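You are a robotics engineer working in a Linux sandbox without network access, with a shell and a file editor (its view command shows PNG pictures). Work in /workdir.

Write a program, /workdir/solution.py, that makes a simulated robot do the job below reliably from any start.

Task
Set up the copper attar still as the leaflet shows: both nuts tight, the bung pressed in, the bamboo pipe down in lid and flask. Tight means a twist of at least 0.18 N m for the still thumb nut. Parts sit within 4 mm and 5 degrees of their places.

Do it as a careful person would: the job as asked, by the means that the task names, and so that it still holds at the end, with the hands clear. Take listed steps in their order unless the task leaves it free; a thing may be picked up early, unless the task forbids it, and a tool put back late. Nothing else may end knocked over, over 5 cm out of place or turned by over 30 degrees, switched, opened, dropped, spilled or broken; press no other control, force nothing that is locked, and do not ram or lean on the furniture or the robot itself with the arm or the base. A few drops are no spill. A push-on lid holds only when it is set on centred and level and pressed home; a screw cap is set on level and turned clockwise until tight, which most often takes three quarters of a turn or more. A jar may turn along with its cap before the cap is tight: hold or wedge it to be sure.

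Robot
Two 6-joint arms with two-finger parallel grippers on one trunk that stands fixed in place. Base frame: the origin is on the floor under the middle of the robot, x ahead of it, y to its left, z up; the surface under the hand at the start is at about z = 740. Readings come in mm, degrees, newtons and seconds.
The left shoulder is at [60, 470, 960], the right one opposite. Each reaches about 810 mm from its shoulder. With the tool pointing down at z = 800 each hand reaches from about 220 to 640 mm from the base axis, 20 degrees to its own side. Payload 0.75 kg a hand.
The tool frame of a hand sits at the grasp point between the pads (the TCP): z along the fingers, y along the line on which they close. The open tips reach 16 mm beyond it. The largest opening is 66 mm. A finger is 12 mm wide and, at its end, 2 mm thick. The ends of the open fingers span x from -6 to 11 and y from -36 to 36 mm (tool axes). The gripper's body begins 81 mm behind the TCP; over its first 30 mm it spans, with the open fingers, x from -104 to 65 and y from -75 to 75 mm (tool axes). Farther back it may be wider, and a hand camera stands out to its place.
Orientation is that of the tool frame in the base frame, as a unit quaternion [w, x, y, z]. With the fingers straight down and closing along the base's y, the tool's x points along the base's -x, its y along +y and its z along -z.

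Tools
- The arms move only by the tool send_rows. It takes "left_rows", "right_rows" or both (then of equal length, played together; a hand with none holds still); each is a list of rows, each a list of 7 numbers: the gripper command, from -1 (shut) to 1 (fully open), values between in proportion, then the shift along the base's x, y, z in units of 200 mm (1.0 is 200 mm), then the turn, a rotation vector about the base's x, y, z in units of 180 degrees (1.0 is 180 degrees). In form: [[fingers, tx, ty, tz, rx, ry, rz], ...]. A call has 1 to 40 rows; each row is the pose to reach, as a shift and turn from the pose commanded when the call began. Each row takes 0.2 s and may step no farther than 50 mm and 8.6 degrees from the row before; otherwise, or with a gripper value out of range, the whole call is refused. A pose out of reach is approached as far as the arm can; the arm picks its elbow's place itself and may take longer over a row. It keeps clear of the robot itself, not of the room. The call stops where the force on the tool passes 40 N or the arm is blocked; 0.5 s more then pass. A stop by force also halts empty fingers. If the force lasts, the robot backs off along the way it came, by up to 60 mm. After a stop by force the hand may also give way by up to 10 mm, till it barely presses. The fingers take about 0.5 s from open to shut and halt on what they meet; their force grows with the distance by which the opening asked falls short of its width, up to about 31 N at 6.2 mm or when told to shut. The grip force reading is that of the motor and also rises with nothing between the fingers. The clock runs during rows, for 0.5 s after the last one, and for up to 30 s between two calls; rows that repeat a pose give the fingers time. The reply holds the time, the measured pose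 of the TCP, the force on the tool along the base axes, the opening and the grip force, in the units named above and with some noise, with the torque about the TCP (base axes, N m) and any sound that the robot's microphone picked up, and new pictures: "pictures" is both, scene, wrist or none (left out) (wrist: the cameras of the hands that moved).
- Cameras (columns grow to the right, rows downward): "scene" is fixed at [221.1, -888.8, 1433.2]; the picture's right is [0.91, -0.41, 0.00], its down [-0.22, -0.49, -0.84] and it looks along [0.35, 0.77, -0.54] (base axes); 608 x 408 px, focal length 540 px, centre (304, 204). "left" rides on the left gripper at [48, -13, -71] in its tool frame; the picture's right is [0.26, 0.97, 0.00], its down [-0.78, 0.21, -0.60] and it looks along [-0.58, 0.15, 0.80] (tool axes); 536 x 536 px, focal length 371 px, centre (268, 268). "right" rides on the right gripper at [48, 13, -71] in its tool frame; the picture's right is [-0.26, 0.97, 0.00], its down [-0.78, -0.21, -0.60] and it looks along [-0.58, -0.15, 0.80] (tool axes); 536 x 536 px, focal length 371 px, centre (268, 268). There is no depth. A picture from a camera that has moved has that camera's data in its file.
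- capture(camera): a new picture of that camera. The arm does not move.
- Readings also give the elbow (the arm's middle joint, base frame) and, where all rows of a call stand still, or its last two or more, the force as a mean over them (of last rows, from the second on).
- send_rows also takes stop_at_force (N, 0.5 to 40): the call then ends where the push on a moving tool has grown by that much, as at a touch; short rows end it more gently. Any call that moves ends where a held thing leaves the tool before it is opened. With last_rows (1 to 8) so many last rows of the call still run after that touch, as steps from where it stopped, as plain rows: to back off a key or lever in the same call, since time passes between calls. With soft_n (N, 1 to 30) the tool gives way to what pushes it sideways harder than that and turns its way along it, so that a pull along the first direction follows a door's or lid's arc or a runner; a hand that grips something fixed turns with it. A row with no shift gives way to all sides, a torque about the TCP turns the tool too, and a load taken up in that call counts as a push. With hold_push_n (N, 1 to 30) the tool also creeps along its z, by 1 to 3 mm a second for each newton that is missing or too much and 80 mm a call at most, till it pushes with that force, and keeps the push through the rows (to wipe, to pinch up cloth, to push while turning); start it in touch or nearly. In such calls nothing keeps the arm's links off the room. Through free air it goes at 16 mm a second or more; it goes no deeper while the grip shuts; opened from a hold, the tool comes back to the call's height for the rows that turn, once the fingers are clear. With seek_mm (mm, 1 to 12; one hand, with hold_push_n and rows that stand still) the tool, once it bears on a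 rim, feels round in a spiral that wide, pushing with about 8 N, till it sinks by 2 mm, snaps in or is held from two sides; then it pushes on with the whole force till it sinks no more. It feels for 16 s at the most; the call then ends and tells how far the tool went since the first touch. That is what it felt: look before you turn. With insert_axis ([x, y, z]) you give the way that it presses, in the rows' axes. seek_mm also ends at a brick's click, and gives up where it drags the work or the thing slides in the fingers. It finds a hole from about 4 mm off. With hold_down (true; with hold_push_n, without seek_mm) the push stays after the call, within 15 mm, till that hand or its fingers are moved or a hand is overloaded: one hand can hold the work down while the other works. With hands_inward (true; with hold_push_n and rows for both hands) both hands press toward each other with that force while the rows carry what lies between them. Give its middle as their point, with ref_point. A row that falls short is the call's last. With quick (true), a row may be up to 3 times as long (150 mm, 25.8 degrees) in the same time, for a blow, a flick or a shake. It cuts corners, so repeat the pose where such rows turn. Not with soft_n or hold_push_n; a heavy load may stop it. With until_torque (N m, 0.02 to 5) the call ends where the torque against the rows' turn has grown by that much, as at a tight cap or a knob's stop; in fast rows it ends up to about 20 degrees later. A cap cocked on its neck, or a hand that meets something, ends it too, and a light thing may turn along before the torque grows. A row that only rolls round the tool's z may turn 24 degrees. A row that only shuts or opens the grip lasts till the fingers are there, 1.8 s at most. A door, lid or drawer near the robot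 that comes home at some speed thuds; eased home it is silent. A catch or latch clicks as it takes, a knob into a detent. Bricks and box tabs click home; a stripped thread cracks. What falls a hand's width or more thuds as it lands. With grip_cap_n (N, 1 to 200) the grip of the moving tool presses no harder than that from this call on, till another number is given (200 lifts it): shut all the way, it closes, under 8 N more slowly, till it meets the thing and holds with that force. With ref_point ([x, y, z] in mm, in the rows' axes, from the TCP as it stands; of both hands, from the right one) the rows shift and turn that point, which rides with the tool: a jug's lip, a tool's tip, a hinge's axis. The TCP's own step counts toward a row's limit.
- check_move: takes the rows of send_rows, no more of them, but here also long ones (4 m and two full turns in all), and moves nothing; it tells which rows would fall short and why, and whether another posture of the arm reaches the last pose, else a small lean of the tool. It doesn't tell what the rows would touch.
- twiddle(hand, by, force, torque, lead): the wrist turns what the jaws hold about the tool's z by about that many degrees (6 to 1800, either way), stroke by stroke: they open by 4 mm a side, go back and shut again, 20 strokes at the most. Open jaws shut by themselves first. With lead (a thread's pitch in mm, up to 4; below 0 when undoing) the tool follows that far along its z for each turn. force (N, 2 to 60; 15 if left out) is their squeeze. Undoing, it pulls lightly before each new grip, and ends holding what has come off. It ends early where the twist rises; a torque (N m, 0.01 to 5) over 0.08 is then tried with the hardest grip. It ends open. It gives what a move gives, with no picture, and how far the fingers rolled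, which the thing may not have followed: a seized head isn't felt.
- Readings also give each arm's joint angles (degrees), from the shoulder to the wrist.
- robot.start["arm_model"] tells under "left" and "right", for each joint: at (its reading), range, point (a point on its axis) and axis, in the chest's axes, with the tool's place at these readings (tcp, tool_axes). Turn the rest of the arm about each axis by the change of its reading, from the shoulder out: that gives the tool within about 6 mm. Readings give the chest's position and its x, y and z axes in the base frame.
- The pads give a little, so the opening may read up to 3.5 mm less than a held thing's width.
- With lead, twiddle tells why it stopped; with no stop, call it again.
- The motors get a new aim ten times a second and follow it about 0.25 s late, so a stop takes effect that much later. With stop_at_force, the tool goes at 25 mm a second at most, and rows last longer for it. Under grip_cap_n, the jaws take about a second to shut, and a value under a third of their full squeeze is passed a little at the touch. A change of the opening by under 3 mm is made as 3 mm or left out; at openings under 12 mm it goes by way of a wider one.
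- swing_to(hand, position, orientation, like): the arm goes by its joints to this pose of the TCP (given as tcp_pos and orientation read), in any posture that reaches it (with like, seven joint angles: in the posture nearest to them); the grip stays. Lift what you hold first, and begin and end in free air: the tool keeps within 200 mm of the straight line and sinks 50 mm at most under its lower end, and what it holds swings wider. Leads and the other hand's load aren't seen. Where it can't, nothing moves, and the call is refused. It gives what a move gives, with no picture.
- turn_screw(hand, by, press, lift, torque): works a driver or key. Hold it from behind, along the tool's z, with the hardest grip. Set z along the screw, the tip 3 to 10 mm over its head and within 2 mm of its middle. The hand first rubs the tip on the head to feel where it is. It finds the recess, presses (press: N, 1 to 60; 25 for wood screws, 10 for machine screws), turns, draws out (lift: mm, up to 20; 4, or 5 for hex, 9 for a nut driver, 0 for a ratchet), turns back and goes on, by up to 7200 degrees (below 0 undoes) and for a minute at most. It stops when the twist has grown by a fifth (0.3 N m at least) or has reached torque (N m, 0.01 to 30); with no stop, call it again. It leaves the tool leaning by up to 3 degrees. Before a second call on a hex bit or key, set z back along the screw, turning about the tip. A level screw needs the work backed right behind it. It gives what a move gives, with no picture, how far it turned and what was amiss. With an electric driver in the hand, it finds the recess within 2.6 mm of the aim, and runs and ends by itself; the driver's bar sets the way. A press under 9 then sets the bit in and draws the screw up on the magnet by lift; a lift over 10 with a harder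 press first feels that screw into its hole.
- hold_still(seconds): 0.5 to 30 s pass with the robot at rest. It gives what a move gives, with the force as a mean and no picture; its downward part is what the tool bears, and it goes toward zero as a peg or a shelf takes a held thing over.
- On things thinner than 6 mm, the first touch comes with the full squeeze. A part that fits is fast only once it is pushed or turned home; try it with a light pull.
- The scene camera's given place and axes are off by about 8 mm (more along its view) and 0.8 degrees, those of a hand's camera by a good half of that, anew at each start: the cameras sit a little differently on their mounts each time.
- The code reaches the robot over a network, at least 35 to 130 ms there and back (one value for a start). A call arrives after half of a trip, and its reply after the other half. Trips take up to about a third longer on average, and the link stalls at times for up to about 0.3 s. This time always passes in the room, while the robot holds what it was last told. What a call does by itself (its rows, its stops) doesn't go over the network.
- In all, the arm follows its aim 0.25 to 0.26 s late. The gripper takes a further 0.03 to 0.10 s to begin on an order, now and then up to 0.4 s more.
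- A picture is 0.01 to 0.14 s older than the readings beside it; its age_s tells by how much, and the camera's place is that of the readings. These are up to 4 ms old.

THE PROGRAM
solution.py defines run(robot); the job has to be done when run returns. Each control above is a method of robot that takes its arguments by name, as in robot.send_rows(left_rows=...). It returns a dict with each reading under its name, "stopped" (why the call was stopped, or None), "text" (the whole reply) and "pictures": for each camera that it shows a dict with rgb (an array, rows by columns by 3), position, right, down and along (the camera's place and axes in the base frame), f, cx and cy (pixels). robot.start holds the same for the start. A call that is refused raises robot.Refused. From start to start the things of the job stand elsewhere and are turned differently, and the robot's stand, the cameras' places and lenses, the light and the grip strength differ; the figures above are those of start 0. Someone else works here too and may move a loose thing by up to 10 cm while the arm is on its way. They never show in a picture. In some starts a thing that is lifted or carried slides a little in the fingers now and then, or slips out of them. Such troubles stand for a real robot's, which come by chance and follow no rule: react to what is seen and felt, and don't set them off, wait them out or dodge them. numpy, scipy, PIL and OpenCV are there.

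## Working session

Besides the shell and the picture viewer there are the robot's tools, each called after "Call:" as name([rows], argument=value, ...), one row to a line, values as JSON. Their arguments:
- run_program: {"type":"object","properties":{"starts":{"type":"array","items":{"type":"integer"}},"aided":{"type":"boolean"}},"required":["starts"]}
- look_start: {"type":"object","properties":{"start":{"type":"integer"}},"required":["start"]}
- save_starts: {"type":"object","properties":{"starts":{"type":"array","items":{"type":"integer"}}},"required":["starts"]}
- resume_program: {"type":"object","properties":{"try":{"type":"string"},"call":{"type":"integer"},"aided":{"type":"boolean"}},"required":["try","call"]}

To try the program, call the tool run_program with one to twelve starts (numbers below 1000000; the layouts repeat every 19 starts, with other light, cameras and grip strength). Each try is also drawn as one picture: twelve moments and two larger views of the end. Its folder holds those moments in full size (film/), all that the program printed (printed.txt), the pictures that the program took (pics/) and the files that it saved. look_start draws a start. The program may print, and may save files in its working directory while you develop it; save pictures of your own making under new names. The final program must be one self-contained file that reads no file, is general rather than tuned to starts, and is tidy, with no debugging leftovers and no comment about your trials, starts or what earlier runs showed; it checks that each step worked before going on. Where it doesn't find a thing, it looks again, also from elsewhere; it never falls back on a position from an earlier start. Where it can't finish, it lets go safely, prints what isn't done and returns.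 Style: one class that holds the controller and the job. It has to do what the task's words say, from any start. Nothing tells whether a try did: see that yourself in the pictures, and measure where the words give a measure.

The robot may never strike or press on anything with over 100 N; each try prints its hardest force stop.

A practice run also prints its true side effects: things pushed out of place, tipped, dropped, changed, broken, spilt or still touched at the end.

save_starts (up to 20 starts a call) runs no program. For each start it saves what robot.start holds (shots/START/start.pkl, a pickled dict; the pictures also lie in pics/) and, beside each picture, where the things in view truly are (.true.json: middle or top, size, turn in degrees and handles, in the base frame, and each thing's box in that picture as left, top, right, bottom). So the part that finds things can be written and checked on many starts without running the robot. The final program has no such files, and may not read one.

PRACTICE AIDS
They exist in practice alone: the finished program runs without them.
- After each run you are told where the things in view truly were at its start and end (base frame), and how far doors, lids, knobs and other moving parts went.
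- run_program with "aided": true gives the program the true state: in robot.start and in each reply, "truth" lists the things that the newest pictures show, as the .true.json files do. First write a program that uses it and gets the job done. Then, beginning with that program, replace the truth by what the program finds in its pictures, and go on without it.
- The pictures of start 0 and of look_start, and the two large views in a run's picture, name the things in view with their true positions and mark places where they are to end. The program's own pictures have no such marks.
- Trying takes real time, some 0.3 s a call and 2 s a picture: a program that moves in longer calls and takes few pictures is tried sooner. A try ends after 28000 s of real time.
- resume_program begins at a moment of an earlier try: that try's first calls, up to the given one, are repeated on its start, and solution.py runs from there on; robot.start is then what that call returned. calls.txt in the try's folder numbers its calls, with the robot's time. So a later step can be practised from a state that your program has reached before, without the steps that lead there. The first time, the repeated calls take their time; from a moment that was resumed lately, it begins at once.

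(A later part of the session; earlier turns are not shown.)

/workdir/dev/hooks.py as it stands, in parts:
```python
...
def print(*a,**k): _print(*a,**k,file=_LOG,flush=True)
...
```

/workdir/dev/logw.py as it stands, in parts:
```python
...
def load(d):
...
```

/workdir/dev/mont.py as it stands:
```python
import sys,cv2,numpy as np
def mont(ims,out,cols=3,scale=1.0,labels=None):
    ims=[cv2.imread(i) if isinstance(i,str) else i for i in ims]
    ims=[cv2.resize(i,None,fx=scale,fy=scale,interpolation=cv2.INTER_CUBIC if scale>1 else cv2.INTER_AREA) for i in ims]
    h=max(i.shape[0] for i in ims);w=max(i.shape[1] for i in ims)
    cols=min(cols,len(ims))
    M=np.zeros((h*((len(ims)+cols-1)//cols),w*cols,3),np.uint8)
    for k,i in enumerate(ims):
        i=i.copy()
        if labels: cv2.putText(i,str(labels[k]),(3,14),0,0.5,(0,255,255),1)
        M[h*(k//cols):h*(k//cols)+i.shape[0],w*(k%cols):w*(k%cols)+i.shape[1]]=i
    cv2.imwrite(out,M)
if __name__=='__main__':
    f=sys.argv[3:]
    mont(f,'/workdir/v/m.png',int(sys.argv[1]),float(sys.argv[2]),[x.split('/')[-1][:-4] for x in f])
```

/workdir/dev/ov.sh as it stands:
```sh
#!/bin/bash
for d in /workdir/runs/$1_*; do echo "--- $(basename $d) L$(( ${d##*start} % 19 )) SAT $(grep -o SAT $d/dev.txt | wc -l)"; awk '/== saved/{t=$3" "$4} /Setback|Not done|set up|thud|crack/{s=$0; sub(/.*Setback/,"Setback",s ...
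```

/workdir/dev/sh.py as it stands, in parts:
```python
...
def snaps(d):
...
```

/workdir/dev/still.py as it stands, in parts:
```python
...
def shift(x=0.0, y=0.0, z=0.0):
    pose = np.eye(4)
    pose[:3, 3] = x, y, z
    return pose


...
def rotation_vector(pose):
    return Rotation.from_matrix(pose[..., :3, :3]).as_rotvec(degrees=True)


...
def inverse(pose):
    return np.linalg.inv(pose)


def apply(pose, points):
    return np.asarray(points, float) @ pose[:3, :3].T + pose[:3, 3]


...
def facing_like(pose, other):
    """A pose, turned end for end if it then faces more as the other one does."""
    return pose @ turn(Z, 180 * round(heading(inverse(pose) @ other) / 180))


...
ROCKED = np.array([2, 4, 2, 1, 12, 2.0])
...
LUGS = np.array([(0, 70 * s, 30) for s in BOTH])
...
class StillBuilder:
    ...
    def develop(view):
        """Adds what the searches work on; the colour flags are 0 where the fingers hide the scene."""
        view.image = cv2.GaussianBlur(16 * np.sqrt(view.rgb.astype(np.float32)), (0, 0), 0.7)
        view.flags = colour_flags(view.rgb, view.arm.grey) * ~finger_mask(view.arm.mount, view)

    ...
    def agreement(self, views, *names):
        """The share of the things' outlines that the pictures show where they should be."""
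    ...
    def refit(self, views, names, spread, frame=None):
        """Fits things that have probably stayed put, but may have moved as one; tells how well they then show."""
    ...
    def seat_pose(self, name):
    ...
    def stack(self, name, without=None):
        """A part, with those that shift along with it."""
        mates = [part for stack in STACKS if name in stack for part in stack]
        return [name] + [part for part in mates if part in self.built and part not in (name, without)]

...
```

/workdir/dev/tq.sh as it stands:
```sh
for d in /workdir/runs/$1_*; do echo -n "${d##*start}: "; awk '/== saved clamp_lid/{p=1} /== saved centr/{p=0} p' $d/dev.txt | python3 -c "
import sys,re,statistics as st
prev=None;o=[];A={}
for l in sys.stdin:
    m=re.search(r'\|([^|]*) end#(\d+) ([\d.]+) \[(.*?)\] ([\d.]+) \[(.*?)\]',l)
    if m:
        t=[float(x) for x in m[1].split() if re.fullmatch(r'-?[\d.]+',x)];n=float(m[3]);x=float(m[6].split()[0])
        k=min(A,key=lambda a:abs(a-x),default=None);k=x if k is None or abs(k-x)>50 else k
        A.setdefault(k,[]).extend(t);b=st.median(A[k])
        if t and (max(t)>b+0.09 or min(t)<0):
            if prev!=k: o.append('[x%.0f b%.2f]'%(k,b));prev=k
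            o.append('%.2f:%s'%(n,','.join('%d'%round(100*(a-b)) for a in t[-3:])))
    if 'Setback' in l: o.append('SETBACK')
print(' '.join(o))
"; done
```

Call:
run_program(starts=[155,174,173,178,179,181,183,166,167])

```text
start 155: the program ran to its end; ended at 2392 s after 1288 calls; force stops 0; side effects: none; picture: runs/058_start155/film.png
truly, at the start (base frame, mm): clay stove middle [533.0, 29.0, 787.0], turned -88.0 degrees; spirit burner middle [324.0, 504.0, 757.0], turned 42.0 degrees; still pot middle [571.0, 319.0, 800.0], turned -95.0 degrees; steam sieve middle [755.0, 395.0, 785.0], turned -26.0 degrees; petal basket middle [555.0, 525.0, 770.0], turned -125.0 degrees; sealing ring middle [360.0, 135.0, 744.0], turned -90.0 degrees; still lid middle [375.0, 318.0, 766.0], turned 0.0 degrees; cooling tub middle [616.0, -246.0, 772.0], turned 88.0 degrees; receiver flask middle [693.0, -409.0, 802.0], turned -168.0 degrees; bamboo pipe middle [468.0, -329.0, 811.0], turned -112.0 degrees; still thumb nut middle [378.0, 207.0, 753.0], turned 167.0 degrees; still thumb nut middle [397.0, -135.0, 748.0], turned -1.0 degrees; cork bung middle [315.0, -217.0, 752.0], turned -93.0 degrees; nut holder middle [360.0, -15.0, 750.0], turned -90.0 degrees; pipe holder middle [468.0, -329.0, 782.0], turned -112.0 degrees
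truly, at the end (base frame, mm): clay stove middle [533.0, 29.0, 787.0], turned -88.0 degrees; still pot middle [532.0, 115.0, 855.0], turned -88.0 degrees; still lid middle [534.0, 114.0, 923.0], turned 92.0 degrees; cooling tub middle [535.0, -62.0, 787.0], turned 93.0 degrees; receiver flask middle [535.0, -63.0, 822.0], turned -125.0 degrees; bamboo pipe middle [534.0, 25.0, 929.0], turned -90.0 degrees; still thumb nut middle [605.0, 118.0, 908.0], turned 41.0 degrees; still thumb nut middle [459.0, 112.0, 908.0], turned 39.0 degrees; cork bung middle [535.0, -62.0, 884.0], turned 161.0 degrees; pipe holder middle [469.0, -327.0, 782.0], turned -111.0 degrees

start 174: the program ran to its end; ended at 2210 s after 1171 calls; force stops 0; side effects: none; picture: runs/058_start174/film.png
truly, at the start (base frame, mm): clay stove middle [533.0, 29.0, 787.0], turned -88.0 degrees; spirit burner middle [324.0, 503.0, 757.0], turned 42.0 degrees; still pot middle [571.0, 319.0, 800.0], turned -95.0 degrees; steam sieve middle [755.0, 395.0, 785.0], turned -26.0 degrees; petal basket middle [555.0, 525.0, 770.0], turned -125.0 degrees; sealing ring middle [360.0, 135.0, 744.0], turned -90.0 degrees; still lid middle [375.0, 318.0, 766.0], turned 0.0 degrees; cooling tub middle [616.0, -246.0, 772.0], turned 88.0 degrees; receiver flask middle [693.0, -409.0, 802.0], turned -168.0 degrees; bamboo pipe middle [468.0, -329.0, 811.0], turned -112.0 degrees; still thumb nut middle [378.0, 207.0, 753.0], turned 167.0 degrees; still thumb nut middle [397.0, -135.0, 748.0], turned -1.0 degrees; cork bung middle [315.0, -217.0, 752.0], turned -93.0 degrees; nut holder middle [360.0, -15.0, 750.0], turned -90.0 degrees; pipe holder middle [468.0, -329.0, 782.0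], turned -112.0 degrees
truly, at the end (base frame, mm): clay stove middle [533.0, 29.0, 787.0], turned -88.0 degrees; still pot middle [531.0, 114.0, 855.0], turned -87.0 degrees; sealing ring middle [531.0, 116.0, 893.0], turned -140.0 degrees; still lid middle [532.0, 115.0, 923.0], turned 92.0 degrees; cooling tub middle [537.0, -63.0, 787.0], turned 91.0 degrees; receiver flask middle [537.0, -63.0, 822.0], turned -125.0 degrees; bamboo pipe middle [535.0, 26.0, 930.0], turned -88.0 degrees; still thumb nut middle [604.0, 118.0, 908.0], turned 42.0 degrees; still thumb nut middle [458.0, 110.0, 908.0], turned 56.0 degrees; cork bung middle [537.0, -63.0, 884.0], turned 158.0 degrees; pipe holder middle [466.0, -329.0, 782.0], turned -112.0 degrees

start 173: the program ran to its end; ended at 2108 s after 1112 calls; force stops 0; side effects: none; picture: runs/058_start173/film.png
truly, at the start (base frame, mm): clay stove middle [416.0, -57.0, 787.0], turned -90.0 degrees; spirit burner middle [251.0, 492.0, 757.0], turned 34.0 degrees; still pot middle [447.0, 209.0, 800.0], turned -100.0 degrees; steam sieve middle [477.0, 455.0, 785.0], turned -89.0 degrees; petal basket middle [371.0, 388.0, 770.0], turned 91.0 degrees; sealing ring middle [248.0, 19.0, 744.0], turned -96.0 degrees; still lid middle [255.0, 223.0, 766.0], turned -8.0 degrees; cooling tub middle [429.0, -316.0, 772.0], turned 171.0 degrees; receiver flask middle [411.0, -452.0, 802.0], turned 175.0 degrees; bamboo pipe middle [277.0, -417.0, 811.0], turned -78.0 degrees; still thumb nut middle [537.0, -151.0, 748.0], turned 88.0 degrees; still thumb nut middle [239.0, -4.0, 748.0], turned -89.0 degrees; cork bung middle [576.0, -219.0, 752.0], turned -65.0 degrees; nut holder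 middle [260.0, -115.0, 750.0], turned -90.0 degrees; pipe holder middle [277.0, -417.0, 782.0], turned -78.0 degrees
truly, at the end (base frame, mm): clay stove middle [416.0, -57.0, 787.0], turned -90.0 degrees; still pot middle [414.0, 28.0, 855.0], turned -90.0 degrees; sealing ring middle [414.0, 29.0, 893.0], turned -55.0 degrees; still lid middle [416.0, 29.0, 923.0], turned -90.0 degrees; cooling tub middle [415.0, -149.0, 787.0], turned 26.0 degrees; receiver flask middle [416.0, -149.0, 822.0], turned 90.0 degrees; bamboo pipe middle [416.0, -60.0, 930.0], turned -90.0 degrees; still thumb nut middle [341.0, 28.0, 908.0], turned 142.0 degrees; still thumb nut middle [487.0, 28.0, 908.0], turned 10.0 degrees; cork bung middle [416.0, -148.0, 884.0], turned 26.0 degrees; pipe holder middle [277.0, -417.0, 782.0], turned -78.0 degrees

start 178: the program ran to its end; ended at 2255 s after 1250 calls; force stops 0; side effects: none; picture: runs/058_start178/film.png
truly, at the start (base frame, mm): clay stove middle [505.0, -35.0, 787.0], turned -88.0 degrees; spirit burner middle [293.0, 401.0, 757.0], turned 110.0 degrees; still pot middle [489.0, 241.0, 800.0], turned -89.0 degrees; steam sieve middle [610.0, 376.0, 785.0], turned -88.0 degrees; petal basket middle [433.0, 414.0, 770.0], turned -20.0 degrees; sealing ring middle [323.0, 23.0, 744.0], turned -90.0 degrees; still lid middle [314.0, 207.0, 766.0], turned -8.0 degrees; cooling tub middle [494.0, -318.0, 772.0], turned -174.0 degrees; receiver flask middle [545.0, -472.0, 802.0], turned -27.0 degrees; bamboo pipe middle [383.0, -391.0, 811.0], turned -89.0 degrees; still thumb nut middle [305.0, -352.0, 748.0], turned -78.0 degrees; still thumb nut middle [377.0, 12.0, 756.0], turned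 45.0 degrees; cork bung middle [372.0, -162.0, 752.0], turned 14.0 degrees; nut holder middle [310.0, -115.0, 750.0], turned -90.0 degrees; pipe holder middle [383.0, -391.0, 782.0], turned -89.0 degrees
truly, at the end (base frame, mm): clay stove middle [505.0, -35.0, 787.0], turned -88.0 degrees; still pot middle [499.0, 50.0, 855.0], turned -87.0 degrees; sealing ring middle [500.0, 51.0, 893.0], turned -100.0 degrees; still lid middle [500.0, 51.0, 923.0], turned 92.0 degrees; cooling tub middle [508.0, -127.0, 787.0], turned 87.0 degrees; receiver flask middle [508.0, -127.0, 822.0], turned -15.0 degrees; bamboo pipe middle [504.0, -38.0, 931.0], turned -88.0 degrees; still thumb nut middle [572.0, 54.0, 908.0], turned -63.0 degrees; still thumb nut middle [426.0, 46.0, 908.0], turned 145.0 degrees; cork bung middle [508.0, -127.0, 884.0], turned -58.0 degrees; pipe holder middle [383.0, -391.0, 782.0], turned -89.0 degrees

start 179: the program ran to its end; ended at 2375 s after 1335 calls; force stops 0; side effects: none; picture: runs/058_start179/film.png
truly, at the start (base frame, mm): clay stove middle [515.0, -50.0, 787.0], turned -90.0 degrees; spirit burner middle [376.0, 428.0, 757.0], turned 14.0 degrees; still pot middle [579.0, 210.0, 800.0], turned -86.0 degrees; steam sieve middle [467.0, 360.0, 785.0], turned 179.0 degrees; petal basket middle [665.0, 368.0, 770.0], turned -1.0 degrees; sealing ring middle [339.0, 27.0, 744.0], turned -92.0 degrees; still lid middle [341.0, 240.0, 766.0], turned 0.0 degrees; cooling tub middle [607.0, -325.0, 772.0], turned -16.0 degrees; receiver flask middle [560.0, -490.0, 802.0], turned 179.0 degrees; bamboo pipe middle [394.0, -392.0, 811.0], turned -92.0 degrees; still thumb nut middle [637.0,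 -68.0, 748.0], turned 47.0 degrees; still thumb nut middle [382.0, 56.0, 756.0], turned -96.0 degrees; cork bung middle [324.0, -346.0, 752.0], turned -20.0 degrees; nut holder middle [360.0, -115.0, 750.0], turned -90.0 degrees; pipe holder middle [394.0, -392.0, 782.0], turned -92.0 degrees
truly, at the end (base frame, mm): clay stove middle [515.0, -50.0, 787.0], turned -90.0 degrees; still pot middle [513.0, 35.0, 855.0], turned -88.0 degrees; sealing ring middle [513.0, 34.0, 893.0], turned -31.0 degrees; still lid middle [515.0, 36.0, 923.0], turned 92.0 degrees; cooling tub middle [516.0, -142.0, 787.0], turned 4.0 degrees; receiver flask middle [516.0, -143.0, 822.0], turned -146.0 degrees; bamboo pipe middle [516.0, -53.0, 931.0], turned -89.0 degrees; still thumb nut middle [586.0, 37.0, 908.0], turned 14.0 degrees; still thumb nut middle [440.0, 32.0, 908.0], turned -56.0 degrees; cork bung middle [516.0, -142.0, 884.0], turned 92.0 degrees; pipe holder middle [393.0, -392.0, 782.0], turned -92.0 degrees

start 181: the program ran to its end; ended at 2293 s after 1353 calls; force stops 0; side effects: none; picture: runs/058_start181/film.png
truly, at the start (base frame, mm): clay stove middle [541.0, -49.0, 787.0], turned -91.0 degrees; spirit burner middle [594.0, 366.0, 757.0], turned 119.0 degrees; still pot middle [560.0, 211.0, 800.0], turned -93.0 degrees; steam sieve middle [719.0, 361.0, 785.0], turned -67.0 degrees; petal basket middle [473.0, 422.0, 770.0], turned 105.0 degrees; sealing ring middle [357.0, -17.0, 744.0], turned -81.0 degrees; still lid middle [364.0, 243.0, 766.0], turned -5.0 degrees; cooling tub middle [642.0, -403.0, 772.0], turned -65.0 degrees; receiver flask middle [577.0, -587.0, 802.0], turned -89.0 degrees; bamboo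 pipe middle [363.0, -364.0, 811.0], turned -77.0 degrees; still thumb nut middle [357.0, -30.0, 748.0], turned -143.0 degrees; still thumb nut middle [375.0, -159.0, 760.0], turned -138.0 degrees; cork bung middle [465.0, -270.0, 752.0], turned -5.0 degrees; nut holder middle [381.0, -164.0, 750.0], turned -119.0 degrees; pipe holder middle [363.0, -364.0, 782.0], turned -77.0 degrees
truly, at the end (base frame, mm): clay stove middle [541.0, -49.0, 787.0], turned -91.0 degrees; still pot middle [541.0, 36.0, 855.0], turned -89.0 degrees; sealing ring middle [541.0, 38.0, 893.0], turned -76.0 degrees; still lid middle [542.0, 38.0, 923.0], turned -90.0 degrees; cooling tub middle [539.0, -139.0, 787.0], turned -43.0 degrees; receiver flask middle [539.0, -140.0, 822.0], turned -60.0 degrees; bamboo pipe middle [540.0, -51.0, 930.0], turned -91.0 degrees; still thumb nut middle [614.0, 37.0, 908.0], turned -168.0 degrees; still thumb nut middle [468.0, 36.0, 908.0], turned 100.0 degrees; cork bung middle [539.0, -139.0, 884.0], turned -46.0 degrees; pipe holder middle [362.0, -364.0, 782.0], turned -77.0 degrees

start 183: the program ran to its end; ended at 2082 s after 1134 calls; force stops 0; side effects: none; picture: runs/058_start183/film.png
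truly, at the start (base frame, mm): clay stove middle [474.0, -121.0, 787.0], turned -87.0 degrees; spirit burner middle [301.0, 351.0, 757.0], turned 28.0 degrees; still pot middle [540.0, 196.0, 800.0], turned -84.0 degrees; steam sieve middle [536.0, 386.0, 785.0], turned 116.0 degrees; petal basket middle [410.0, 353.0, 770.0], turned 0.0 degrees; sealing ring middle [303.0, -28.0, 744.0], turned -87.0 degrees; still lid middle [315.0, 174.0, 766.0], turned 12.0 degrees; cooling tub middle [657.0, -324.0, 772.0], turned 177.0 degrees; receiver flask middle [643.0, -532.0, 802.0], turned 130.0 degrees; bamboo pipe middle [379.0, -458.0, 811.0], turned -82.0 degrees; still thumb nut middle [247.0, -185.0, 748.0], turned -6.0 degrees; still thumb nut middle [315.0, -294.0, 748.0], turned 92.0 degrees; cork bung middle [283.0, -480.0, 752.0], turned -166.0 degrees; pipe holder middle [379.0, -458.0, 782.0], turned -82.0 degrees; nut holder middle [310.0, -165.0, 750.0], turned -90.0 degrees
truly, at the end (base frame, mm): clay stove middle [474.0, -121.0, 787.0], turned -87.0 degrees; still pot middle [471.0, -34.0, 855.0], turned -87.0 degrees; still lid middle [470.0, -34.0, 923.0], turned -87.0 degrees; cooling tub middle [480.0, -212.0, 787.0], turned -107.0 degrees; receiver flask middle [480.0, -212.0, 822.0], turned 166.0 degrees; bamboo pipe middle [475.0, -123.0, 931.0], turned -87.0 degrees; still thumb nut middle [543.0, -31.0, 908.0], turned 144.0 degrees; still thumb nut middle [398.0, -38.0, 908.0], turned -141.0 degrees; cork bung middle [480.0, -212.0, 884.0], turned 82.0 degrees; pipe holder middle [379.0, -458.0, 782.0], turned -83.0 degrees

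start 166: the program ran to its end; ended at 2663 s after 1465 calls; force stops 0; side effects: none; picture: runs/058_start166/film.png
truly, at the start (base frame, mm): clay stove middle [519.0, -2.0, 787.0], turned -84.0 degrees; spirit burner middle [437.0, 390.0, 757.0], turned -165.0 degrees; still pot middle [512.0, 269.0, 800.0], turned -92.0 degrees; steam sieve middle [693.0, 389.0, 785.0], turned 67.0 degrees; petal basket middle [486.0, 493.0, 770.0], turned -123.0 degrees; sealing ring middle [324.0, 79.0, 744.0], turned -75.0 degrees; still lid middle [322.0, 261.0, 766.0], turned -2.0 degrees; cooling tub middle [562.0, -273.0, 772.0], turned -73.0 degrees; receiver flask middle [581.0, -446.0, 802.0], turned -112.0 degrees; bamboo pipe middle [332.0, -376.0, 811.0], turned -69.0 degrees; still thumb nut middle [286.0, -225.0, 748.0], turned -180.0 degrees; still thumb nut middle [326.0, 108.0, 748.0], turned -141.0 degrees; cork bung middle [309.0, -160.0, 752.0], turned -42.0 degrees; nut holder middle [310.0, -65.0, 750.0], turned -90.0 degrees; pipe holder middle [332.0, -376.0, 782.0], turned -69.0 degrees
truly, at the end (base frame, mm): clay stove middle [519.0, -2.0, 787.0], turned -84.0 degrees; still pot middle [512.0, 83.0, 855.0], turned -82.0 degrees; sealing ring middle [512.0, 84.0, 893.0], turned 177.0 degrees; still lid middle [513.0, 82.0, 923.0], turned 98.0 degrees; cooling tub middle [530.0, -92.0, 787.0], turned -53.0 degrees; receiver flask middle [529.0, -94.0, 822.0], turned -31.0 degrees; bamboo pipe middle [521.0, -6.0, 929.0], turned -85.0 degrees; still thumb nut middle [585.0, 93.0, 908.0], turned 130.0 degrees; still thumb nut middle [440.0, 73.0, 908.0], turned 117.0 degrees; cork bung middle [529.0, -94.0, 884.0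], turned -160.0 degrees; pipe holder middle [331.0, -376.0, 782.0], turned -69.0 degrees

start 167: the program ran to its end; ended at 2916 s after 1564 calls; force stops 1, the hardest at 40 N; side effects: none; picture: runs/058_start167/film.png
truly, at the start (base frame, mm): clay stove middle [526.0, 7.0, 787.0], turned 95.0 degrees; spirit burner middle [457.0, 406.0, 757.0], turned -103.0 degrees; still pot middle [538.0, 269.0, 800.0], turned -91.0 degrees; steam sieve middle [649.0, 452.0, 785.0], turned -5.0 degrees; petal basket middle [472.0, 541.0, 770.0], turned 1.0 degrees; sealing ring middle [306.0, 81.0, 744.0], turned -96.0 degrees; still lid middle [300.0, 302.0, 766.0], turned -1.0 degrees; cooling tub middle [555.0, -292.0, 772.0], turned -93.0 degrees; receiver flask middle [490.0, -470.0, 802.0], turned 160.0 degrees; bamboo pipe middle [384.0, -332.0, 811.0], turned -95.0 degrees; still thumb nut middle [263.0, -131.0, 748.0], turned 170.0 degrees; still thumb nut middle [242.0, 107.0, 751.0], turned 105.0 degrees; cork bung middle [386.0, -124.0, 752.0], turned -108.0 degrees; nut holder middle [310.0, -65.0, 750.0], turned -90.0 degrees; pipe holder middle [384.0, -332.0, 782.0], turned -95.0 degrees
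truly, at the end (base frame, mm): clay stove middle [527.0, 7.0, 787.0], turned 95.0 degrees; still pot middle [534.0, -78.0, 855.0], turned 93.0 degrees; sealing ring middle [533.0, -77.0, 893.0], turned -124.0 degrees; still lid middle [535.0, -78.0, 923.0], turned 93.0 degrees; cooling tub middle [518.0, 99.0, 787.0], turned 117.0 degrees; receiver flask middle [519.0, 98.0, 822.0], turned -3.0 degrees; bamboo pipe middle [527.0, 10.0, 930.0], turned 95.0 degrees; still thumb nut middle [606.0, -74.0, 908.0], turned -139.0 degrees; still thumb nut middle [461.0, -83.0, 908.0], turned -180.0 degrees; cork bung middle [519.0, 98.0, 884.0], turned -51.0 degrees; pipe holder middle [383.0, -332.0, 782.0], turned -95.0 degrees
```

```bash
cd /workdir; bash dev/ov.sh 058; bash dev/tq.sh 058; grep -h -o "attitude.*" runs/058_*/dev.txt | awk '$6>2 || $2<0.8'; grep -l "The still is set up" runs/058_*/dev.txt | wc -l
```

```text
--- 058_start155 L3 SAT 1
insta_pipe call: Setback: the right hand can't come straight down.
insta_pipe call: The still is set up.
--- 058_start166 L14 SAT 4
clamp_lid call: Setback: the nut 1 isn't where it was.
insta_tub call: Setback: the right arm stopped: stopped in row 5 (right hand): the held thing left the tool; the commanded pose is now the measure
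insta_flask call: Setback: the right arm stopped: stopped in row 10 (right hand): the held thing left the tool; the commanded pose is now the measur
insta_pipe call: The still is set up.
--- 058_start167 L15 SAT 0
insta_lid call: Setback: the left arm stopped: stopped in row 1 (left hand): the force on the tool passed its limit at 40 N (the readings are from
insta_lid call: Setback: the lid doesn't go into its seat.
insta_pipe call: The still is set up.
--- 058_start173 L2 SAT 0
insta_sieve call: Setback: the sieve isn't where it was.
insta_pipe call: The still is set up.
--- 058_start174 L3 SAT 2
insta_sieve call: Setback: the sieve isn't where it was.
insta_lid call: Setback: the left arm stopped: stopped in row 9 (left hand): the held thing left the tool; the commanded pose is now the measured 
insta_pipe call: The still is set up.
--- 058_start178 L7 SAT 0
insta_pipe call: The still is set up.
--- 058_start179 L8 SAT 3
clamp_lid call: Setback: the nut 2 isn't where it was.
insta_pipe call: The still is set up.
--- 058_start181 L10 SAT 1
insta_pipe call: The still is set up.
--- 058_start183 L12 SAT 0
insta_lid call: Setback: the lid isn't where it was.
insta_pipe call: The still is set up.
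155: [x604 b0.11] 6.13:9,15 6.17:30 [x459 b0.13] 6.07:9,11,14 6.15:12,24 6.19:32
166: [x577 b0.12] 6.38:6,4,22 6.42:29 SETBACK [x439 b0.14] 6.03:6,11,14 6.07:21 6.11:23 6.15:18 6.19:14 6.24:16 6.28:14 6.32:14 6.36:19 6.40:14 6.44:16 6.53:7,29 6.57:22
167: [x615 b0.12] 6.21:11,17 6.25:28 6.29:26 [x466 b0.11] 5.99:10,12,17 6.03:24 6.11:4,32 6.15:24
173: [x484 b0.10] 6.15:-3,7,20 6.19:24 6.24:14 6.28:16 6.44:20 6.53:12,31 6.57:15 6.61:18 6.69:0,26 6.78:13,32 6.82:17 6.86:24 [x346 b0.11] 5.99:7,13,17 6.03:16 6.07:18 6.11:26 6.15:31
174: [x600 b0.12] 6.08:21 6.13:26 [x455 b0.12] 6.01:11,12,20 6.10:8,29 6.14:22 6.18:25
178: [x571 b0.11] 6.06:3,7,11 6.17:13,6,21 6.21:32 [x432 b0.12] 5.97:5,11,17 6.01:29
179: SETBACK [x578 b0.10] 6.17:2,11,18 6.25:12,25 6.29:21 6.33:32 [x439 b0.12] 5.94:7,11,14 5.99:16 6.03:26 6.07:41
181: [x611 b0.09] 6.17:8,22 6.25:11,17 6.29:33 [x473 b0.12] 5.97:11,12,15 6.01:18 6.06:26 6.10:24
183: [x538 b0.14] 6.26:7,12,26 6.31:26 6.35:16 6.39:21 [x398 b0.13] 5.78:7,7,13 6.03:10,4,20 6.07:28 6.11:27
9
```

```bash
cd /workdir; grep -H -o "attitude.*" runs/058_*/dev.txt | cut -c10-; sed -n '/saved insta_lid/,/saved insta_nut 1/p' runs/058_start167/dev.txt | cut -c1-420; sed -n '/saved insta_pipe/,$p' runs/058_start155/dev.txt | cut -c1-420
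```

```text
start155/dev.txt:attitude 0.94 rival 0.68 views 2 [0. 0. 1.]
start155/dev.txt:attitude 0.81 rival 0.70 views 2 [ 0.23  0.97 -0.09]
start166/dev.txt:attitude 0.93 rival 0.67 views 2 [0. 0. 1.]
start166/dev.txt:attitude 0.95 rival 0.79 views 2 [0. 0. 1.]
start167/dev.txt:attitude 0.94 rival 0.60 views 2 [-0.7   0.21  0.68]
start167/dev.txt:attitude 0.95 rival 0.74 views 2 [0. 0. 1.]
start167/dev.txt:attitude 0.97 rival 0.72 views 2 [0. 0. 1.]
start173/dev.txt:attitude 0.96 rival 0.77 views 2 [0. 0. 1.]
start173/dev.txt:attitude 0.97 rival 0.75 views 2 [0. 0. 1.]
start174/dev.txt:attitude 0.94 rival 0.73 views 2 [0. 0. 1.]
start174/dev.txt:attitude 0.90 rival 0.79 views 2 [ 0.25  0.97 -0.02]
start178/dev.txt:attitude 0.92 rival 0.67 views 2 [0. 0. 1.]
start178/dev.txt:attitude 0.95 rival 0.73 views 2 [0. 0. 1.]
start178/dev.txt:attitude 0.94 rival 0.73 views 2 [0. 0. 1.]
start179/dev.txt:attitude 0.97 rival 0.77 views 2 [0. 0. 1.]
start179/dev.txt:attitude 0.93 rival 0.72 views 2 [0. 0. 1.]
start179/dev.txt:attitude 0.96 rival 0.70 views 2 [0. 0. 1.]
start179/dev.txt:attitude 0.95 rival 0.72 views 2 [0. 0. 1.]
start181/dev.txt:attitude 0.96 rival 0.75 views 2 [0. 0. 1.]
start181/dev.txt:attitude 0.95 rival 0.66 views 2 [0. 0. 1.]
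start183/dev.txt:attitude 0.95 rival 0.75 views 2 [0. 0. 1.]
start183/dev.txt:attitude 0.94 rival 0.70 views 2 [0. 0. 1.]
== saved insta_lid call 479 t=880 cpu 101
  misfit 488.1 z-153.8 t0.3
 plan lid left cost 12.8 tilt 49 w 26 at (307,302,740) lean 0 
  confirm#483 0.92 32.7/0.8 15.7/3.2 8.5/1.4 6.8/0.8 |  confirm#488 0.93 2.6/1.6 1.1/0.5 0.7/0.3 |  gap 25.5
  pot [0.86, 0.81]  lid [0.95, 0.92]  hold#503 (-0.3,0.1,-0.6,0.3,0.2,-0.3)
 35.8/1.1 33.8/1.6 28.3/0.7 |  pot [0.85, 0.82]  lid [0.95, 0.92]  hold#508 (0.1,0.2,-0.6,0.2,0.2,-0.3)
 28.1/0.0 24.7/0.2 22.7/0.3 | 17.3/0.2 5.5/0.2 2.9/1.8 3.1/1.6 4.0/0.6 3.9/0.9 1.7/1.2 1.4/1.7!1 1.1/1.5 1.1/1.5 1.1/2.1!3 |  pot [0.84, 0.82]  lid [0.93, 0.92]  hold#524 (-0.3,0.2,-0.5,0.4,-1.3,-0.3)
  misfit 0.5 z0.8 t0.5
Setback: the left arm stopped: stopped in row 1 (left hand): the force on the tool passed its limit at 40 N (the readings are from after the stop); the commanded pose is now the measured one.
  lid [0.77, 0.92]  close#537 lid True 0.95
  misfit 3.5 z0.7 t0.3
 plan lid right cost 4.7 tilt 26 w 26 at (538,-78,897) lean 0 
  confirm#539 0.98 38.3/2.9 33.2/4.5 17.7/2.2 11.9/0.3 8.6/0.4 3.4/1.0 4.1/2.3 |  confirm#547 0.97 5.0/0.6 3.3/0.4 -0.2/0.7 |  gap 25.2
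  pot [0.56, 0.71]  lid [0.93, 0.93]  hold#559 (-0.7,0.1,0.2,-0.2,0.1,-0.5)
 34.9/6.1 34.5/2.5 31.4/1.6 29.5/1.2 |  pot [0.72, 0.7]  lid [0.95, 0.93]  hold#565 (-0.8,0.1,0.4,-0.2,0.1,-0.4)
 24.8/1.7 24.8/0.6 22.6/1.1 21.8/0.6 21.8/0.6 | 18.1/1.8 15.5/3.9!3 |  pot [0.73, 0.77]  lid [0.9, 0.86]  hold#574 (-0.8,0.1,0.9,-0.1,-1.0,-0.8)
  misfit 2.4 z15.9 t3.0
  pot [0.67, 0.68]  lid [0.92, 0.93]  hold#577 (-0.8,-0.4,0.5,-0.1,-2.5,-0.9)
 27.6/5.7 29.5/1.7 29.4/2.4 29.6/1.8 30.3/1.7 30.8/1.6 29.0/1.7 |  pot [0.7, 0.66]  lid [0.93, 0.88]  hold#586 (-0.7,-0.3,0.6,-0.3,-2.3,-1.0)
 22.3/1.8 21.0/1.7 20.3/2.9 20.4/2.7 20.2/1.4 20.2/1.4 20.2/1.4 20.1/1.1 20.1/1.1 20.1/1.1 20.1/0.6 | 20.0/1.7!4 |  pot [0.75, 0.73]  lid [0.84, 0.84]  hold#600 (-0.9,0.2,0.5,-0.7,0.5,-2.6)
  misfit 2.1 z20.2 t2.2
  pot [0.72, 0.71]  lid [0.92, 0.9]  hold#603 (-0.8,0.2,0.6,-0.8,0.1,-2.9)
 34.2/8.1 33.1/3.1 32.2/1.1 29.5/0.6 |  pot [0.71, 0.65]  lid [0.92, 0.92]  hold#609 (-0.8,-0.1,0.5,-0.7,0.2,-2.7)
 27.2/0.3 23.2/0.5 23.2/0.5 | 20.7/1.6 20.1/2.3 20.1/3.3!3 |  pot [0.76, 0.75]  lid [0.5, 0.88]  hold#617 (-0.9,-0.1,0.4,-1.2,4.0,-3.9)
  misfit 2.4 z20.2 t2.1
  pot [0.7, 0.68]  lid [0.95, 0.93]  hold#620 (-0.6,-0.0,0.3,-1.5,3.7,-4.1)
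 26.5/6.4 27.0/3.1 28.4/0.7 |  pot [0.73, 0.68]  lid [0.92, 0.89]  hold#625 (-0.5,0.0,0.5,-1.5,3.6,-4.1)
 26.5/1.1 24.7/0.2 24.2/0.7 20.3/0.9 24.2/1.5 22.7/0.4 | 20.1/3.5 20.2/6.0!5 |  pot [0.75, 0.72]  lid [0.63, 0.89]  hold#635 (-0.4,0.3,0.6,-2.9,7.1,-6.7)
  misfit 7.0 z20.1 t2.0
  pot [0.71, 0.68]  lid [0.91, 0.91]  hold#638 (-0.6,0.2,0.4,-3.1,6.2,-7.1)
 27.9/6.1 29.2/3.2 29.2/1.1 |  pot [0.72, 0.7]  lid [0.91, 0.88]  hold#643 (-0.1,0.3,0.4,-3.3,6.4,-6.7)
 28.3/1.4 27.1/0.7 25.9/0.5 24.5/0.8 23.5/0.4 23.3/0.7 | 20.1/3.1 20.2/4.9!3 |  pot [0.77, 0.74]  lid [0.53, 0.83]  hold#653 (-0.4,0.2,0.6,-4.0,10.2,-8.5)
  misfit 4.7 z20.2 t2.1
  pot [0.73, 0.7]  lid [0.93, 0.92]  hold#656 (-0.5,0.2,0.5,-4.0,9.5,-8.8)
 26.5/6.1 28.3/2.4 28.7/1.6 |  pot [0.74, 0.71]  lid [0.92, 0.89]  hold#661 (-0.4,0.2,0.5,-4.1,9.5,-8.9)
 26.2/2.9 25.0/1.7 23.0/0.5 | 19.3/2.8 16.7/8.0!4 |  pot [0.67, 0.77]  lid [0.89, 0.85]  hold#668 (-0.4,0.3,0.6,-4.3,9.5,-8.7)
  misfit 9.9 z15.8 t2.2
Setback: the lid doesn't go into its seat.
 29.8/5.0 22.0/2.8 9.9/1.1 5.4/1.5 3.6/1.5 | 0.1/1.6 -0.3/2.0!4 -0.7/2.5!5 |  lid [0.95, 0.92]  close#692 lid True 0.95
  misfit 2.0 z0.3 t1.6

== saved insta_nut 1 call 692 t=1181 cpu 144
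== saved insta_pipe call 1129 t=2113 cpu 215
  misfit 361.2 z-125.7 t0.7
 plan pipe right cost 13.5 tilt 44 w 16 at (463,-332,752) lean 0 
  confirm#1132 0.81 36.4/3.3 19.3/2.6 10.4/2.4 7.7/0.8 6.9/0.2 5.4/0.9 |  confirm#1139 0.86 2.6/2.6 0.7/3.3 0.4/1.3 0.4/1.3 0.5/0.1 |  gap 14.7
  lid [0.89, 0.86]  bung [0.9, 0.87]  pipe [0.71, 0.79]  hold#1154 (1.1,-0.5,2.7,-2.8,8.2,0.5)
 37.5/5.0 30.3/2.0 30.0/1.6 |  lid [0.9, 0.87]  bung [0.85, 0.85]  pipe [0.65, 0.68]  hold#1159 (1.3,-1.2,4.1,-2.2,8.7,0.4)
 31.1/2.0 28.6/1.5 27.7/1.4 27.2/1.6 27.1/1.3 26.9/1.5 26.5/1.7 26.0/0.7 25.9/0.7 25.4/1.0!2 17.7/0.5 | 12.7/0.7 8.9/2.3!1 7.8/2.7 7.5/4.0 7.4/3.8 6.9/6.1!7 |  lid [0.91, 0.89]  bung [0.85, 0.82]  pipe [0.74, 0.7]  hold#1178 (1.1,-1.1,4.2,-2.2,8.2,0.3)
  misfit 5.7 z6.8 t0.9
  lid [0.62, 0.8]  bung [0.92, 0.82]  pipe [0.65, 0.67]  hold#1181 (0.3,-1.3,6.0,-1.8,12.4,1.2)
 24.6/1.5 23.5/1.7 21.4/0.5 19.6/0.4 23.1/1.5 16.0/1.0 20.1/2.7 19.3/1.3 19.0/2.0 24.1/0.9 29.1/2.3 29.9/2.2 23.6/1.3 20.1/1.0 20.5/2.8 27.8/1.2 |  lid [0.65, 0.82]  bung [0.64, 0.74]  pipe [0.45, 0.66]  hold#1199 (-3.9,-2.2,1.5,-0.9,17.5,3.0)
Setback: the right hand can't come straight down.
 27.5/3.7 11.9/3.0 6.8/1.6 4.6/0.8 3.7/1.0 | 3.2/3.8!7 |  pipe [0.38, 0.79]  close#1220 pipe True 0.82
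  stove [0.89, 0.86]  lid [0.73, 0.68]  lid [0.89, 0.85]  nut 1 [0.7, 0.82]  nut 2 [0.82, 0.85]  pot [-1.5  1.1] [-0.9  2.5]
  misfit 2.7 z0.7 t0.2
  stove [0.87, 0.86]  lid [0.84, 0.82]  tub [0.8, 0.76]  flask [0.85, 0.82]  span [-85.5   2.5] [91.3 -1. ] [92.4 -1.1]
  misfit 0.2 z0.3 t0.0
  misfit 361.6 z-118.7 t5.6
 plan pipe right cost 13.8 tilt 32 w 16 at (462,-333,759) lean 6 
  confirm#1240 0.82 38.8/3.6 33.3/3.2 16.7/1.9 10.4/2.2 8.8/1.7 7.3/2.2 6.0/1.2 |  confirm#1248 0.81 2.3/0.4 0.9/0.7 -0.9/0.2 |  gap 14.7
  lid [0.86, 0.84]  bung [0.88, 0.84]  pipe [0.71, 0.71]  hold#1261 (1.2,-0.2,-1.0,0.6,0.2,-0.2)
 36.0/3.0 31.6/3.6 29.8/1.9 31.3/1.0 |  lid [0.9, 0.87]  bung [0.9, 0.88]  pipe [0.76, 0.73]  hold#1267 (1.2,-0.2,-1.0,1.2,0.5,0.0)
 23.6/1.2 23.3/0.4 | 18.8/0.7 8.9/0.8 4.5/0.4 2.9/0.5 1.6/0.8 0.4/1.2 |  lid [0.92, 0.89]  bung [0.83, 0.85]  pipe [0.74, 0.74]  hold#1277 (1.3,-0.3,-1.3,1.5,0.6,0.3)
  misfit 1.0 z-1.6 t0.6
  lid [0.94, 0.91]  bung [0.93, 0.9]  pipe [0.65, 0.77]  misfit 1.4 z-5.0 t1.5
  inspect#1286 0.80 True
The still is set up.
```

```bash
cd /workdir/dev; cat mf.py; python3 - <<'E'
from off import *
np.set_printoptions(suppress=True,linewidth=200)
L=load('058_start167')
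for n,name,kw,r in L:
    if 508<=n<=532:
        if name=='capture': print(n,name,kw);continue
        rows=kw.get('left_rows')
        print(n,name,len(rows) if rows else kw.keys(),np.round(np.array(rows[-1])*[1,200,200,200,180,180,180],1) if rows else '',r['left_tcp_pos'],'F',r['left_wrist_force'],r['left_finger_gap'],r['left_joint angles'],(r['stopped'] or '')[:30])
E
```

```text
import pickle,glob,sys,numpy as np
for f in sorted(sum((glob.glob('/workdir/runs/%s_*/log.pkl'%a) for a in sys.argv[1:]),[])):
    F=open(f,'rb');m=[]
    while True:
        try: n,name,kw,r=pickle.load(F)
        except EOFError: break
        if 'left_wrist_force' in r: m.append((round(max(np.linalg.norm(r[a+'_wrist_force']) for a in('left','right'))),n))
    print(f.split('/')[-2],sorted(m)[-3:],end='; ')Traceback (most recent call last):
  File "<stdin>", line 3, in <module>
  File "/workdir/dev/logw.py", line 24, in load
    with open(d+'/log.pkl','rb') as f:
         ~~~~^^^^^^^^^^^^^^^^^^^
FileNotFoundError: [Errno 2] No such file or directory: '058_start167/log.pkl'
```

```bash
cd /workdir/dev; cat > calls.py <<'E'
from off import *
np.set_printoptions(suppress=True,linewidth=200)
d,a,lo,hi=sys.argv[1:5]
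for n,name,kw,r in load('/workdir/runs/'+d):
    if int(lo)<=n<=int(hi):
        if name=='capture': print(n,name,kw);continue
        rows=kw.get(a+'_rows')
        print(n,name,len(rows) if rows else list(kw),np.round(np.array(rows[-1])*[1,200,200,200,180,180,180],1) if rows else '',r[a+'_tcp_pos'],'F',r[a+'_wrist_force'],r[a+'_finger_gap'],r[a+'_joint angles'],(r['stopped'] or '')[:30])
E
python3 calls.py 058_start167 left 508 532; python3 mf.py 058
```

```text
508 capture {'camera': 'right'}
509 send_rows 2 [-1.  -0.2 -0.  -2.1 -0.2 -0.1  0.1] [528.1, -67.9, 964.7] F [9.7, -12.6, -0.1] 25.5 [52.8, 51.5, 0.0, 38.7, -19.7, 45.4, -158.4] 
510 send_rows 2 [-1.   0.1 -0.1 -3.4  0.   0.   0. ] [528.2, -67.7, 961.4] F [9.8, -11.8, -1.0] 25.5 [52.8, 51.4, 0.0, 39.4, -19.9, 44.8, -158.1] 
511 send_rows 2 [-1.   0.  -0.1 -1.8 -0.   0.   0. ] [527.9, -67.8, 959.4] F [9.4, -12.7, -0.8] 25.5 [52.8, 51.4, 0.0, 39.8, -20.0, 44.5, -157.9] 
512 send_rows 3 [-1.   0.3 -0.2 -7.5  0.1  0.1  0. ] [528.2, -67.4, 954.0] F [9.0, -10.6, -0.5] 25.5 [52.8, 51.4, 0.0, 41.0, -20.6, 43.2, -157.1] 
513 send_rows 4 [ -1.    0.4  -0.2 -14.6   0.3   0.2   0. ] [528.2, -67.1, 942.1] F [6.6, -9.2, -0.9] 25.5 [52.8, 51.3, 0.0, 43.6, -21.7, 40.6, -155.6] 
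514 send_rows 2 [-1.   0.1 -0.  -5.   0.1  0.1  0. ] [527.6, -66.2, 939.7] F [-1.7, 2.8, -2.2] 25.5 [52.8, 51.3, 0.0, 43.9, -21.9, 40.8, -155.4] 
515 send_rows 2 [-1.   0.1 -0.  -2.8  0.1  0.   0. ] [527.3, -66.4, 939.8] F [-1.1, 1.7, -0.8] 25.5 [52.8, 51.3, 0.0, 43.9, -21.9, 40.7, -155.4] 
516 send_rows 2 [-1.   0.1 -0.  -2.9  0.1  0.1  0. ] [527.8, -67.2, 940.6] F [2.4, -2.1, 1.0] 25.5 [52.8, 51.3, 0.0, 44.0, -22.1, 40.3, -155.2] 
517 send_rows 2 [-1.   0.1 -0.  -3.9  0.1  0.1  0. ] [528.7, -67.3, 940.4] F [1.0, -1.1, 1.2] 25.5 [52.8, 51.3, 0.0, 44.2, -22.4, 39.8, -154.7] 
518 send_rows 2 [-1.   0.1  0.  -3.8  0.1  0.1  0. ] [528.9, -67.3, 938.2] F [2.3, -2.0, 2.7] 25.5 [52.8, 51.3, 0.0, 44.7, -22.9, 39.2, -154.3] 
519 send_rows 2 [-1.   0.   0.  -2.5  0.1  0.   0. ] [529.2, -67.5, 937.9] F [1.8, -1.0, 4.4] 25.5 [52.8, 51.3, 0.0, 44.9, -23.1, 38.9, -154.1] 
520 send_rows 2 [-1.   0.   0.  -2.5  0.1  0.   0. ] [529.2, -67.6, 937.6] F [-6.4, 11.2, 2.5] 25.5 [52.8, 51.4, 0.0, 44.6, -22.7, 39.0, -154.6] 
521 send_rows 2 [-1.   0.   0.  -1.9  0.1  0.   0. ] [529.2, -67.6, 937.6] F [-1.1, 2.1, 2.8] 25.5 [52.8, 51.4, 0.0, 44.7, -22.7, 39.0, -154.6] 
522 send_rows 2 [-1.   0.   0.  -2.   0.1  0.   0. ] [529.4, -68.0, 937.5] F [0.4, -0.2, 5.9] 25.5 [52.8, 51.4, 0.0, 44.8, -22.9, 38.7, -154.6] 
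523 capture {'camera': 'left'}
524 capture {'camera': 'right'}
525 send_rows 3 [-0.1  0.   0.   0.   0.  -0.   0. ] [527.2, -69.4, 933.3] F [-2.8, 4.2, -1.9] 29.5 [53.0, 51.5, 0.0, 45.1, -23.0, 38.5, -154.2] stopped in row 1 (left hand): 
526 send_rows 3 [ 0.  0.  0.  0. -0. -0.  0.] [527.0, -69.4, 933.2] F [-4.8, 6.2, -2.0] 33.5 [53.0, 51.5, 0.0, 45.1, -23.0, 38.6, -154.2] 
527 send_rows 3 [ 0.2  0.   0.   0.  -0.  -0.   0. ] [526.9, -69.3, 932.9] F [-4.5, 6.3, -2.2] 39.5 [53.0, 51.5, 0.0, 45.1, -22.9, 38.6, -154.2] 
528 send_rows 10 [ 0.2 -2.4  0.8 59.7 -0.5 -0.5 -0.3] [526.8, -70.9, 981.5] F [0.1, 0.7, -3.7] 39.5 [53.1, 51.1, 0.0, 36.7, -19.4, 46.6, -159.3] 
529 send_rows 10 [ 0.2 -5.2  4.8 46.5  0.1  0.1 -0.1] [523.5, -68.0, 1033.4] F [6.3, -7.8, -0.8] 39.5 [53.1, 52.2, 0.0, 24.7, -16.6, 56.7, -163.5] 
530 swing_to ['hand', 'position', 'orientation']  [523.1, -67.2, 1021.2] F [1.0, -2.1, 2.8] 39.5 [53.1, 52.4, 0.0, 26.1, -16.6, 56.6, -163.5] 
531 send_rows 20 [  0.2  33.7 357.7  71.6 -41.4  35.5  90.4] [560.9, 286.4, 1085.6] F [9.6, -4.2, 3.9] 39.5 [23.2, 19.9, 0.0, 61.3, -8.5, 75.6, -88.3] 
532 send_rows 20 [   0.2 -222.7  221.7   -6.1  -24.9   18.5  108.7] [337.5, 510.9, 1092.1] F [5.7, 0.9, 2.7] 39.5 [-8.1, -14.6, 0.0, 99.6, -0.4, 95.1, -8.8] 
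058_start155 [(25, 916), (25, 917), (25, 918)]; 058_start166 [(27, 1062), (29, 1012), (29, 1116)]; 058_start167 [(20, 1535), (20, 1536), (22, 1448)]; 058_start173 [(18, 1047), (19, 883), (20, 1046)]; 058_start174 [(24, 879), (24, 1106), (26, 874)]; 058_start178 [(21, 1177), (22, 634), (22, 864)]; 058_start179 [(30, 1074), (31, 1075), (37, 1070)]; 058_start181 [(26, 1101), (27, 1095), (31, 1094)]; 058_start183 [(20, 758), (20, 870), (22, 1069)]; 
```

```bash
cd /workdir/dev; cat sh.py | head -40; cat > q167.py <<'E'
from sh import *
E
ls *.py | tr '\n' ' '
```

```text
"""sh.py run call... : overlays of the snapshots"""
from off import *
def snaps(d):
    d='/workdir/runs/'+d;f=open(d+'/views.pkl','rb');pics={e[0]:e[3]['pictures'] for e in load(d) if e[1]=='capture'};out={}
    while True:
        try: tag,n,s,vs=pickle.load(f)
        except EOFError: return out
        b=StillBuilder(Record(start={}))
        for a,x in zip(b.arms,s['arms']): vars(a).update(x)
        for k,p in s['things'].items(): b.suppose(k,p)
        vars(b).update(s['rest'])
        for c,a,q,gap,lens,bl in vs:
            v=Record(arm=b.arms[a=='right'],joints=q,gap=gap,lens=lens,rgb=pics[c][a]['rgb'],tag=tag,n=c,distances={},blinds=[Record(shape=x,pose=p) for x,p in zip((FOREARM_SHAPE,HAND_SHAPE,FINGER_SHAPE,FINGER_SHAPE),bl)]);out[c]=(b,v)
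if __name__=='__main__':
    ims=[];lab=[];sc=float(os.environ.get('SC',1))
    for a in sys.argv[1:]:
        if 'start' in a: S=snaps(a);continue
        b,v=S[max(k for k in S if k<=int(a))];b.develop(v);ims.append(draw(b,v,sc));lab.append('%d %s'%(v.n,v.tag))
    mont(ims,'../v/m.png',int(os.environ.get('C',3)),1,lab)
ba.py ba2.py calls.py cu.py cv.py e1.py e10.py e11.py e2.py e20.py e21.py e22.py e23.py e24.py e3.py e4.py e5.py e6.py e7.py e8.py e9.py ed.py fake.py geo.py hooks.py j1.py j2.py j3.py j4.py j5.py j6.py j7.py k1.py kin.py lay.py le.py logw.py mf.py models0.py mont.py mv.py n1.py n2.py n3.py n4.py nb.py nb2.py nb3.py nb4.py nb5.py o1.py o2.py o3.py o4.py o5.py o6.py o7.py o8.py off.py p1.py pf.py pv.py q1.py q124.py q155.py q155b.py q155c.py q155d.py q167.py q2.py q3.py q4.py r1.py r2.py rp.py rv.py rz.py sh.py st.py still.py sub.py sv.py t1.py t2.py t3.py t4.py t5.py t6.py t7.py t8.py t9.py tr.py ts.py ty.py unused.py x_a.py x_all.py x_b.py x_n.py x_n2.py x_n3.py x_n4.py x_p.py x_r.py x_seek.py x_survey.py x_tip.py x_tq.py x_w.py 
```

```bash
cd /workdir/dev; cat > q167.py <<'E'
from sh import *
import still; still.DEBUG=False
np.set_printoptions(suppress=True,linewidth=200)
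S=snaps('058_start167')
for n in (524,559,565,574,586,609,625,643,661):
    b,v=S[n];V=[S[n-1][1],v]
    for v in V: b.develop(v)
    P0={k:t.pose for k,t in b.things.items()}
    seat=facing_like(b.seat_pose('pot'),P0['pot']);st=b.stack('pot')
    a0=b.agreement(V,*st);each=[round(b.agreement([v],*st),2) for v in V]
    s=b.refit(V,st,ROCKED,P0['pot']@shift(*LUGS.mean(axis=0)));P=b.things['pot'].pose
    tips=np.array([(0,73,121),(0,-73,121)])
    print(n,'%.2f'%a0,each,np.round(rotation_vector(inverse(seat)@P0['pot']),1),'-> %.2f'%s,np.round(rotation_vector(inverse(seat)@P),1),np.round(apply(P,tips)-apply(P0['pot'],tips),1).tolist())
E
python3 q167.py; C=3 SC=1.1 python3 sh.py 058_start167 523 564 565 599 600 617
```

```text
524 0.86 [np.float64(0.79), np.float64(0.86)] [ 0.1 -0.4  0.5] -> 0.85 [ 0.1 -0.4  0.7] [[-0.0, 0.1, -0.1], [0.0, -0.1, -0.0]]
559 0.73 [np.float64(0.73), np.float64(0.0)] [ 1.4 -1.2  2.5] -> 0.73 [ 1.3 -1.4  2.6] [[-0.0, 0.3, -0.0], [0.0, 0.1, 0.2]]
565 0.71 [np.float64(0.71), np.float64(0.0)] [ 1.4 -1.2  2.6] -> 0.71 [ 0.7 -1.9  1.9] [[0.0, 0.1, 0.0], [-0.2, 2.0, 1.7]]
574 0.83 [np.float64(0.83), np.float64(0.46)] [ 1.  -1.1  3.8] -> 0.84 [ 0.9 -1.1  3.7] [[0.0, -0.1, -0.0], [0.0, 0.0, 0.0]]
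586 0.71 [np.float64(0.71), np.float64(0.0)] [ 1.8 -1.5  3.2] -> 0.75 [ 0.8 -2.1  1.7] [[0.0, -0.7, -0.2], [-0.5, 3.0, 2.3]]
609 0.72 [np.float64(0.72), np.float64(0.0)] [ 1.7 -1.5  3.2] -> 0.71 [ 1.7 -1.5  3.1] [[0.0, 0.0, -0.1], [-0.0, 0.1, 0.0]]
625 0.73 [np.float64(0.73), np.float64(0.0)] [ 1.7 -1.5  3.2] -> 0.74 [ 1.6 -1.5  3.2] [[0.0, 0.0, -0.1], [0.0, 0.0, 0.0]]
643 0.73 [np.float64(0.73), np.float64(0.0)] [ 1.7 -1.5  3.2] -> 0.74 [ 1.6 -1.5  3.2] [[0.0, 0.1, -0.1], [0.0, 0.0, 0.0]]
661 0.76 [np.float64(0.76), np.float64(0.0)] [ 1.6 -1.5  3.2] -> 0.75 [ 1.6 -1.6  3.2] [[0.0, 0.2, -0.0], [0.0, 0.1, 0.1]]
```

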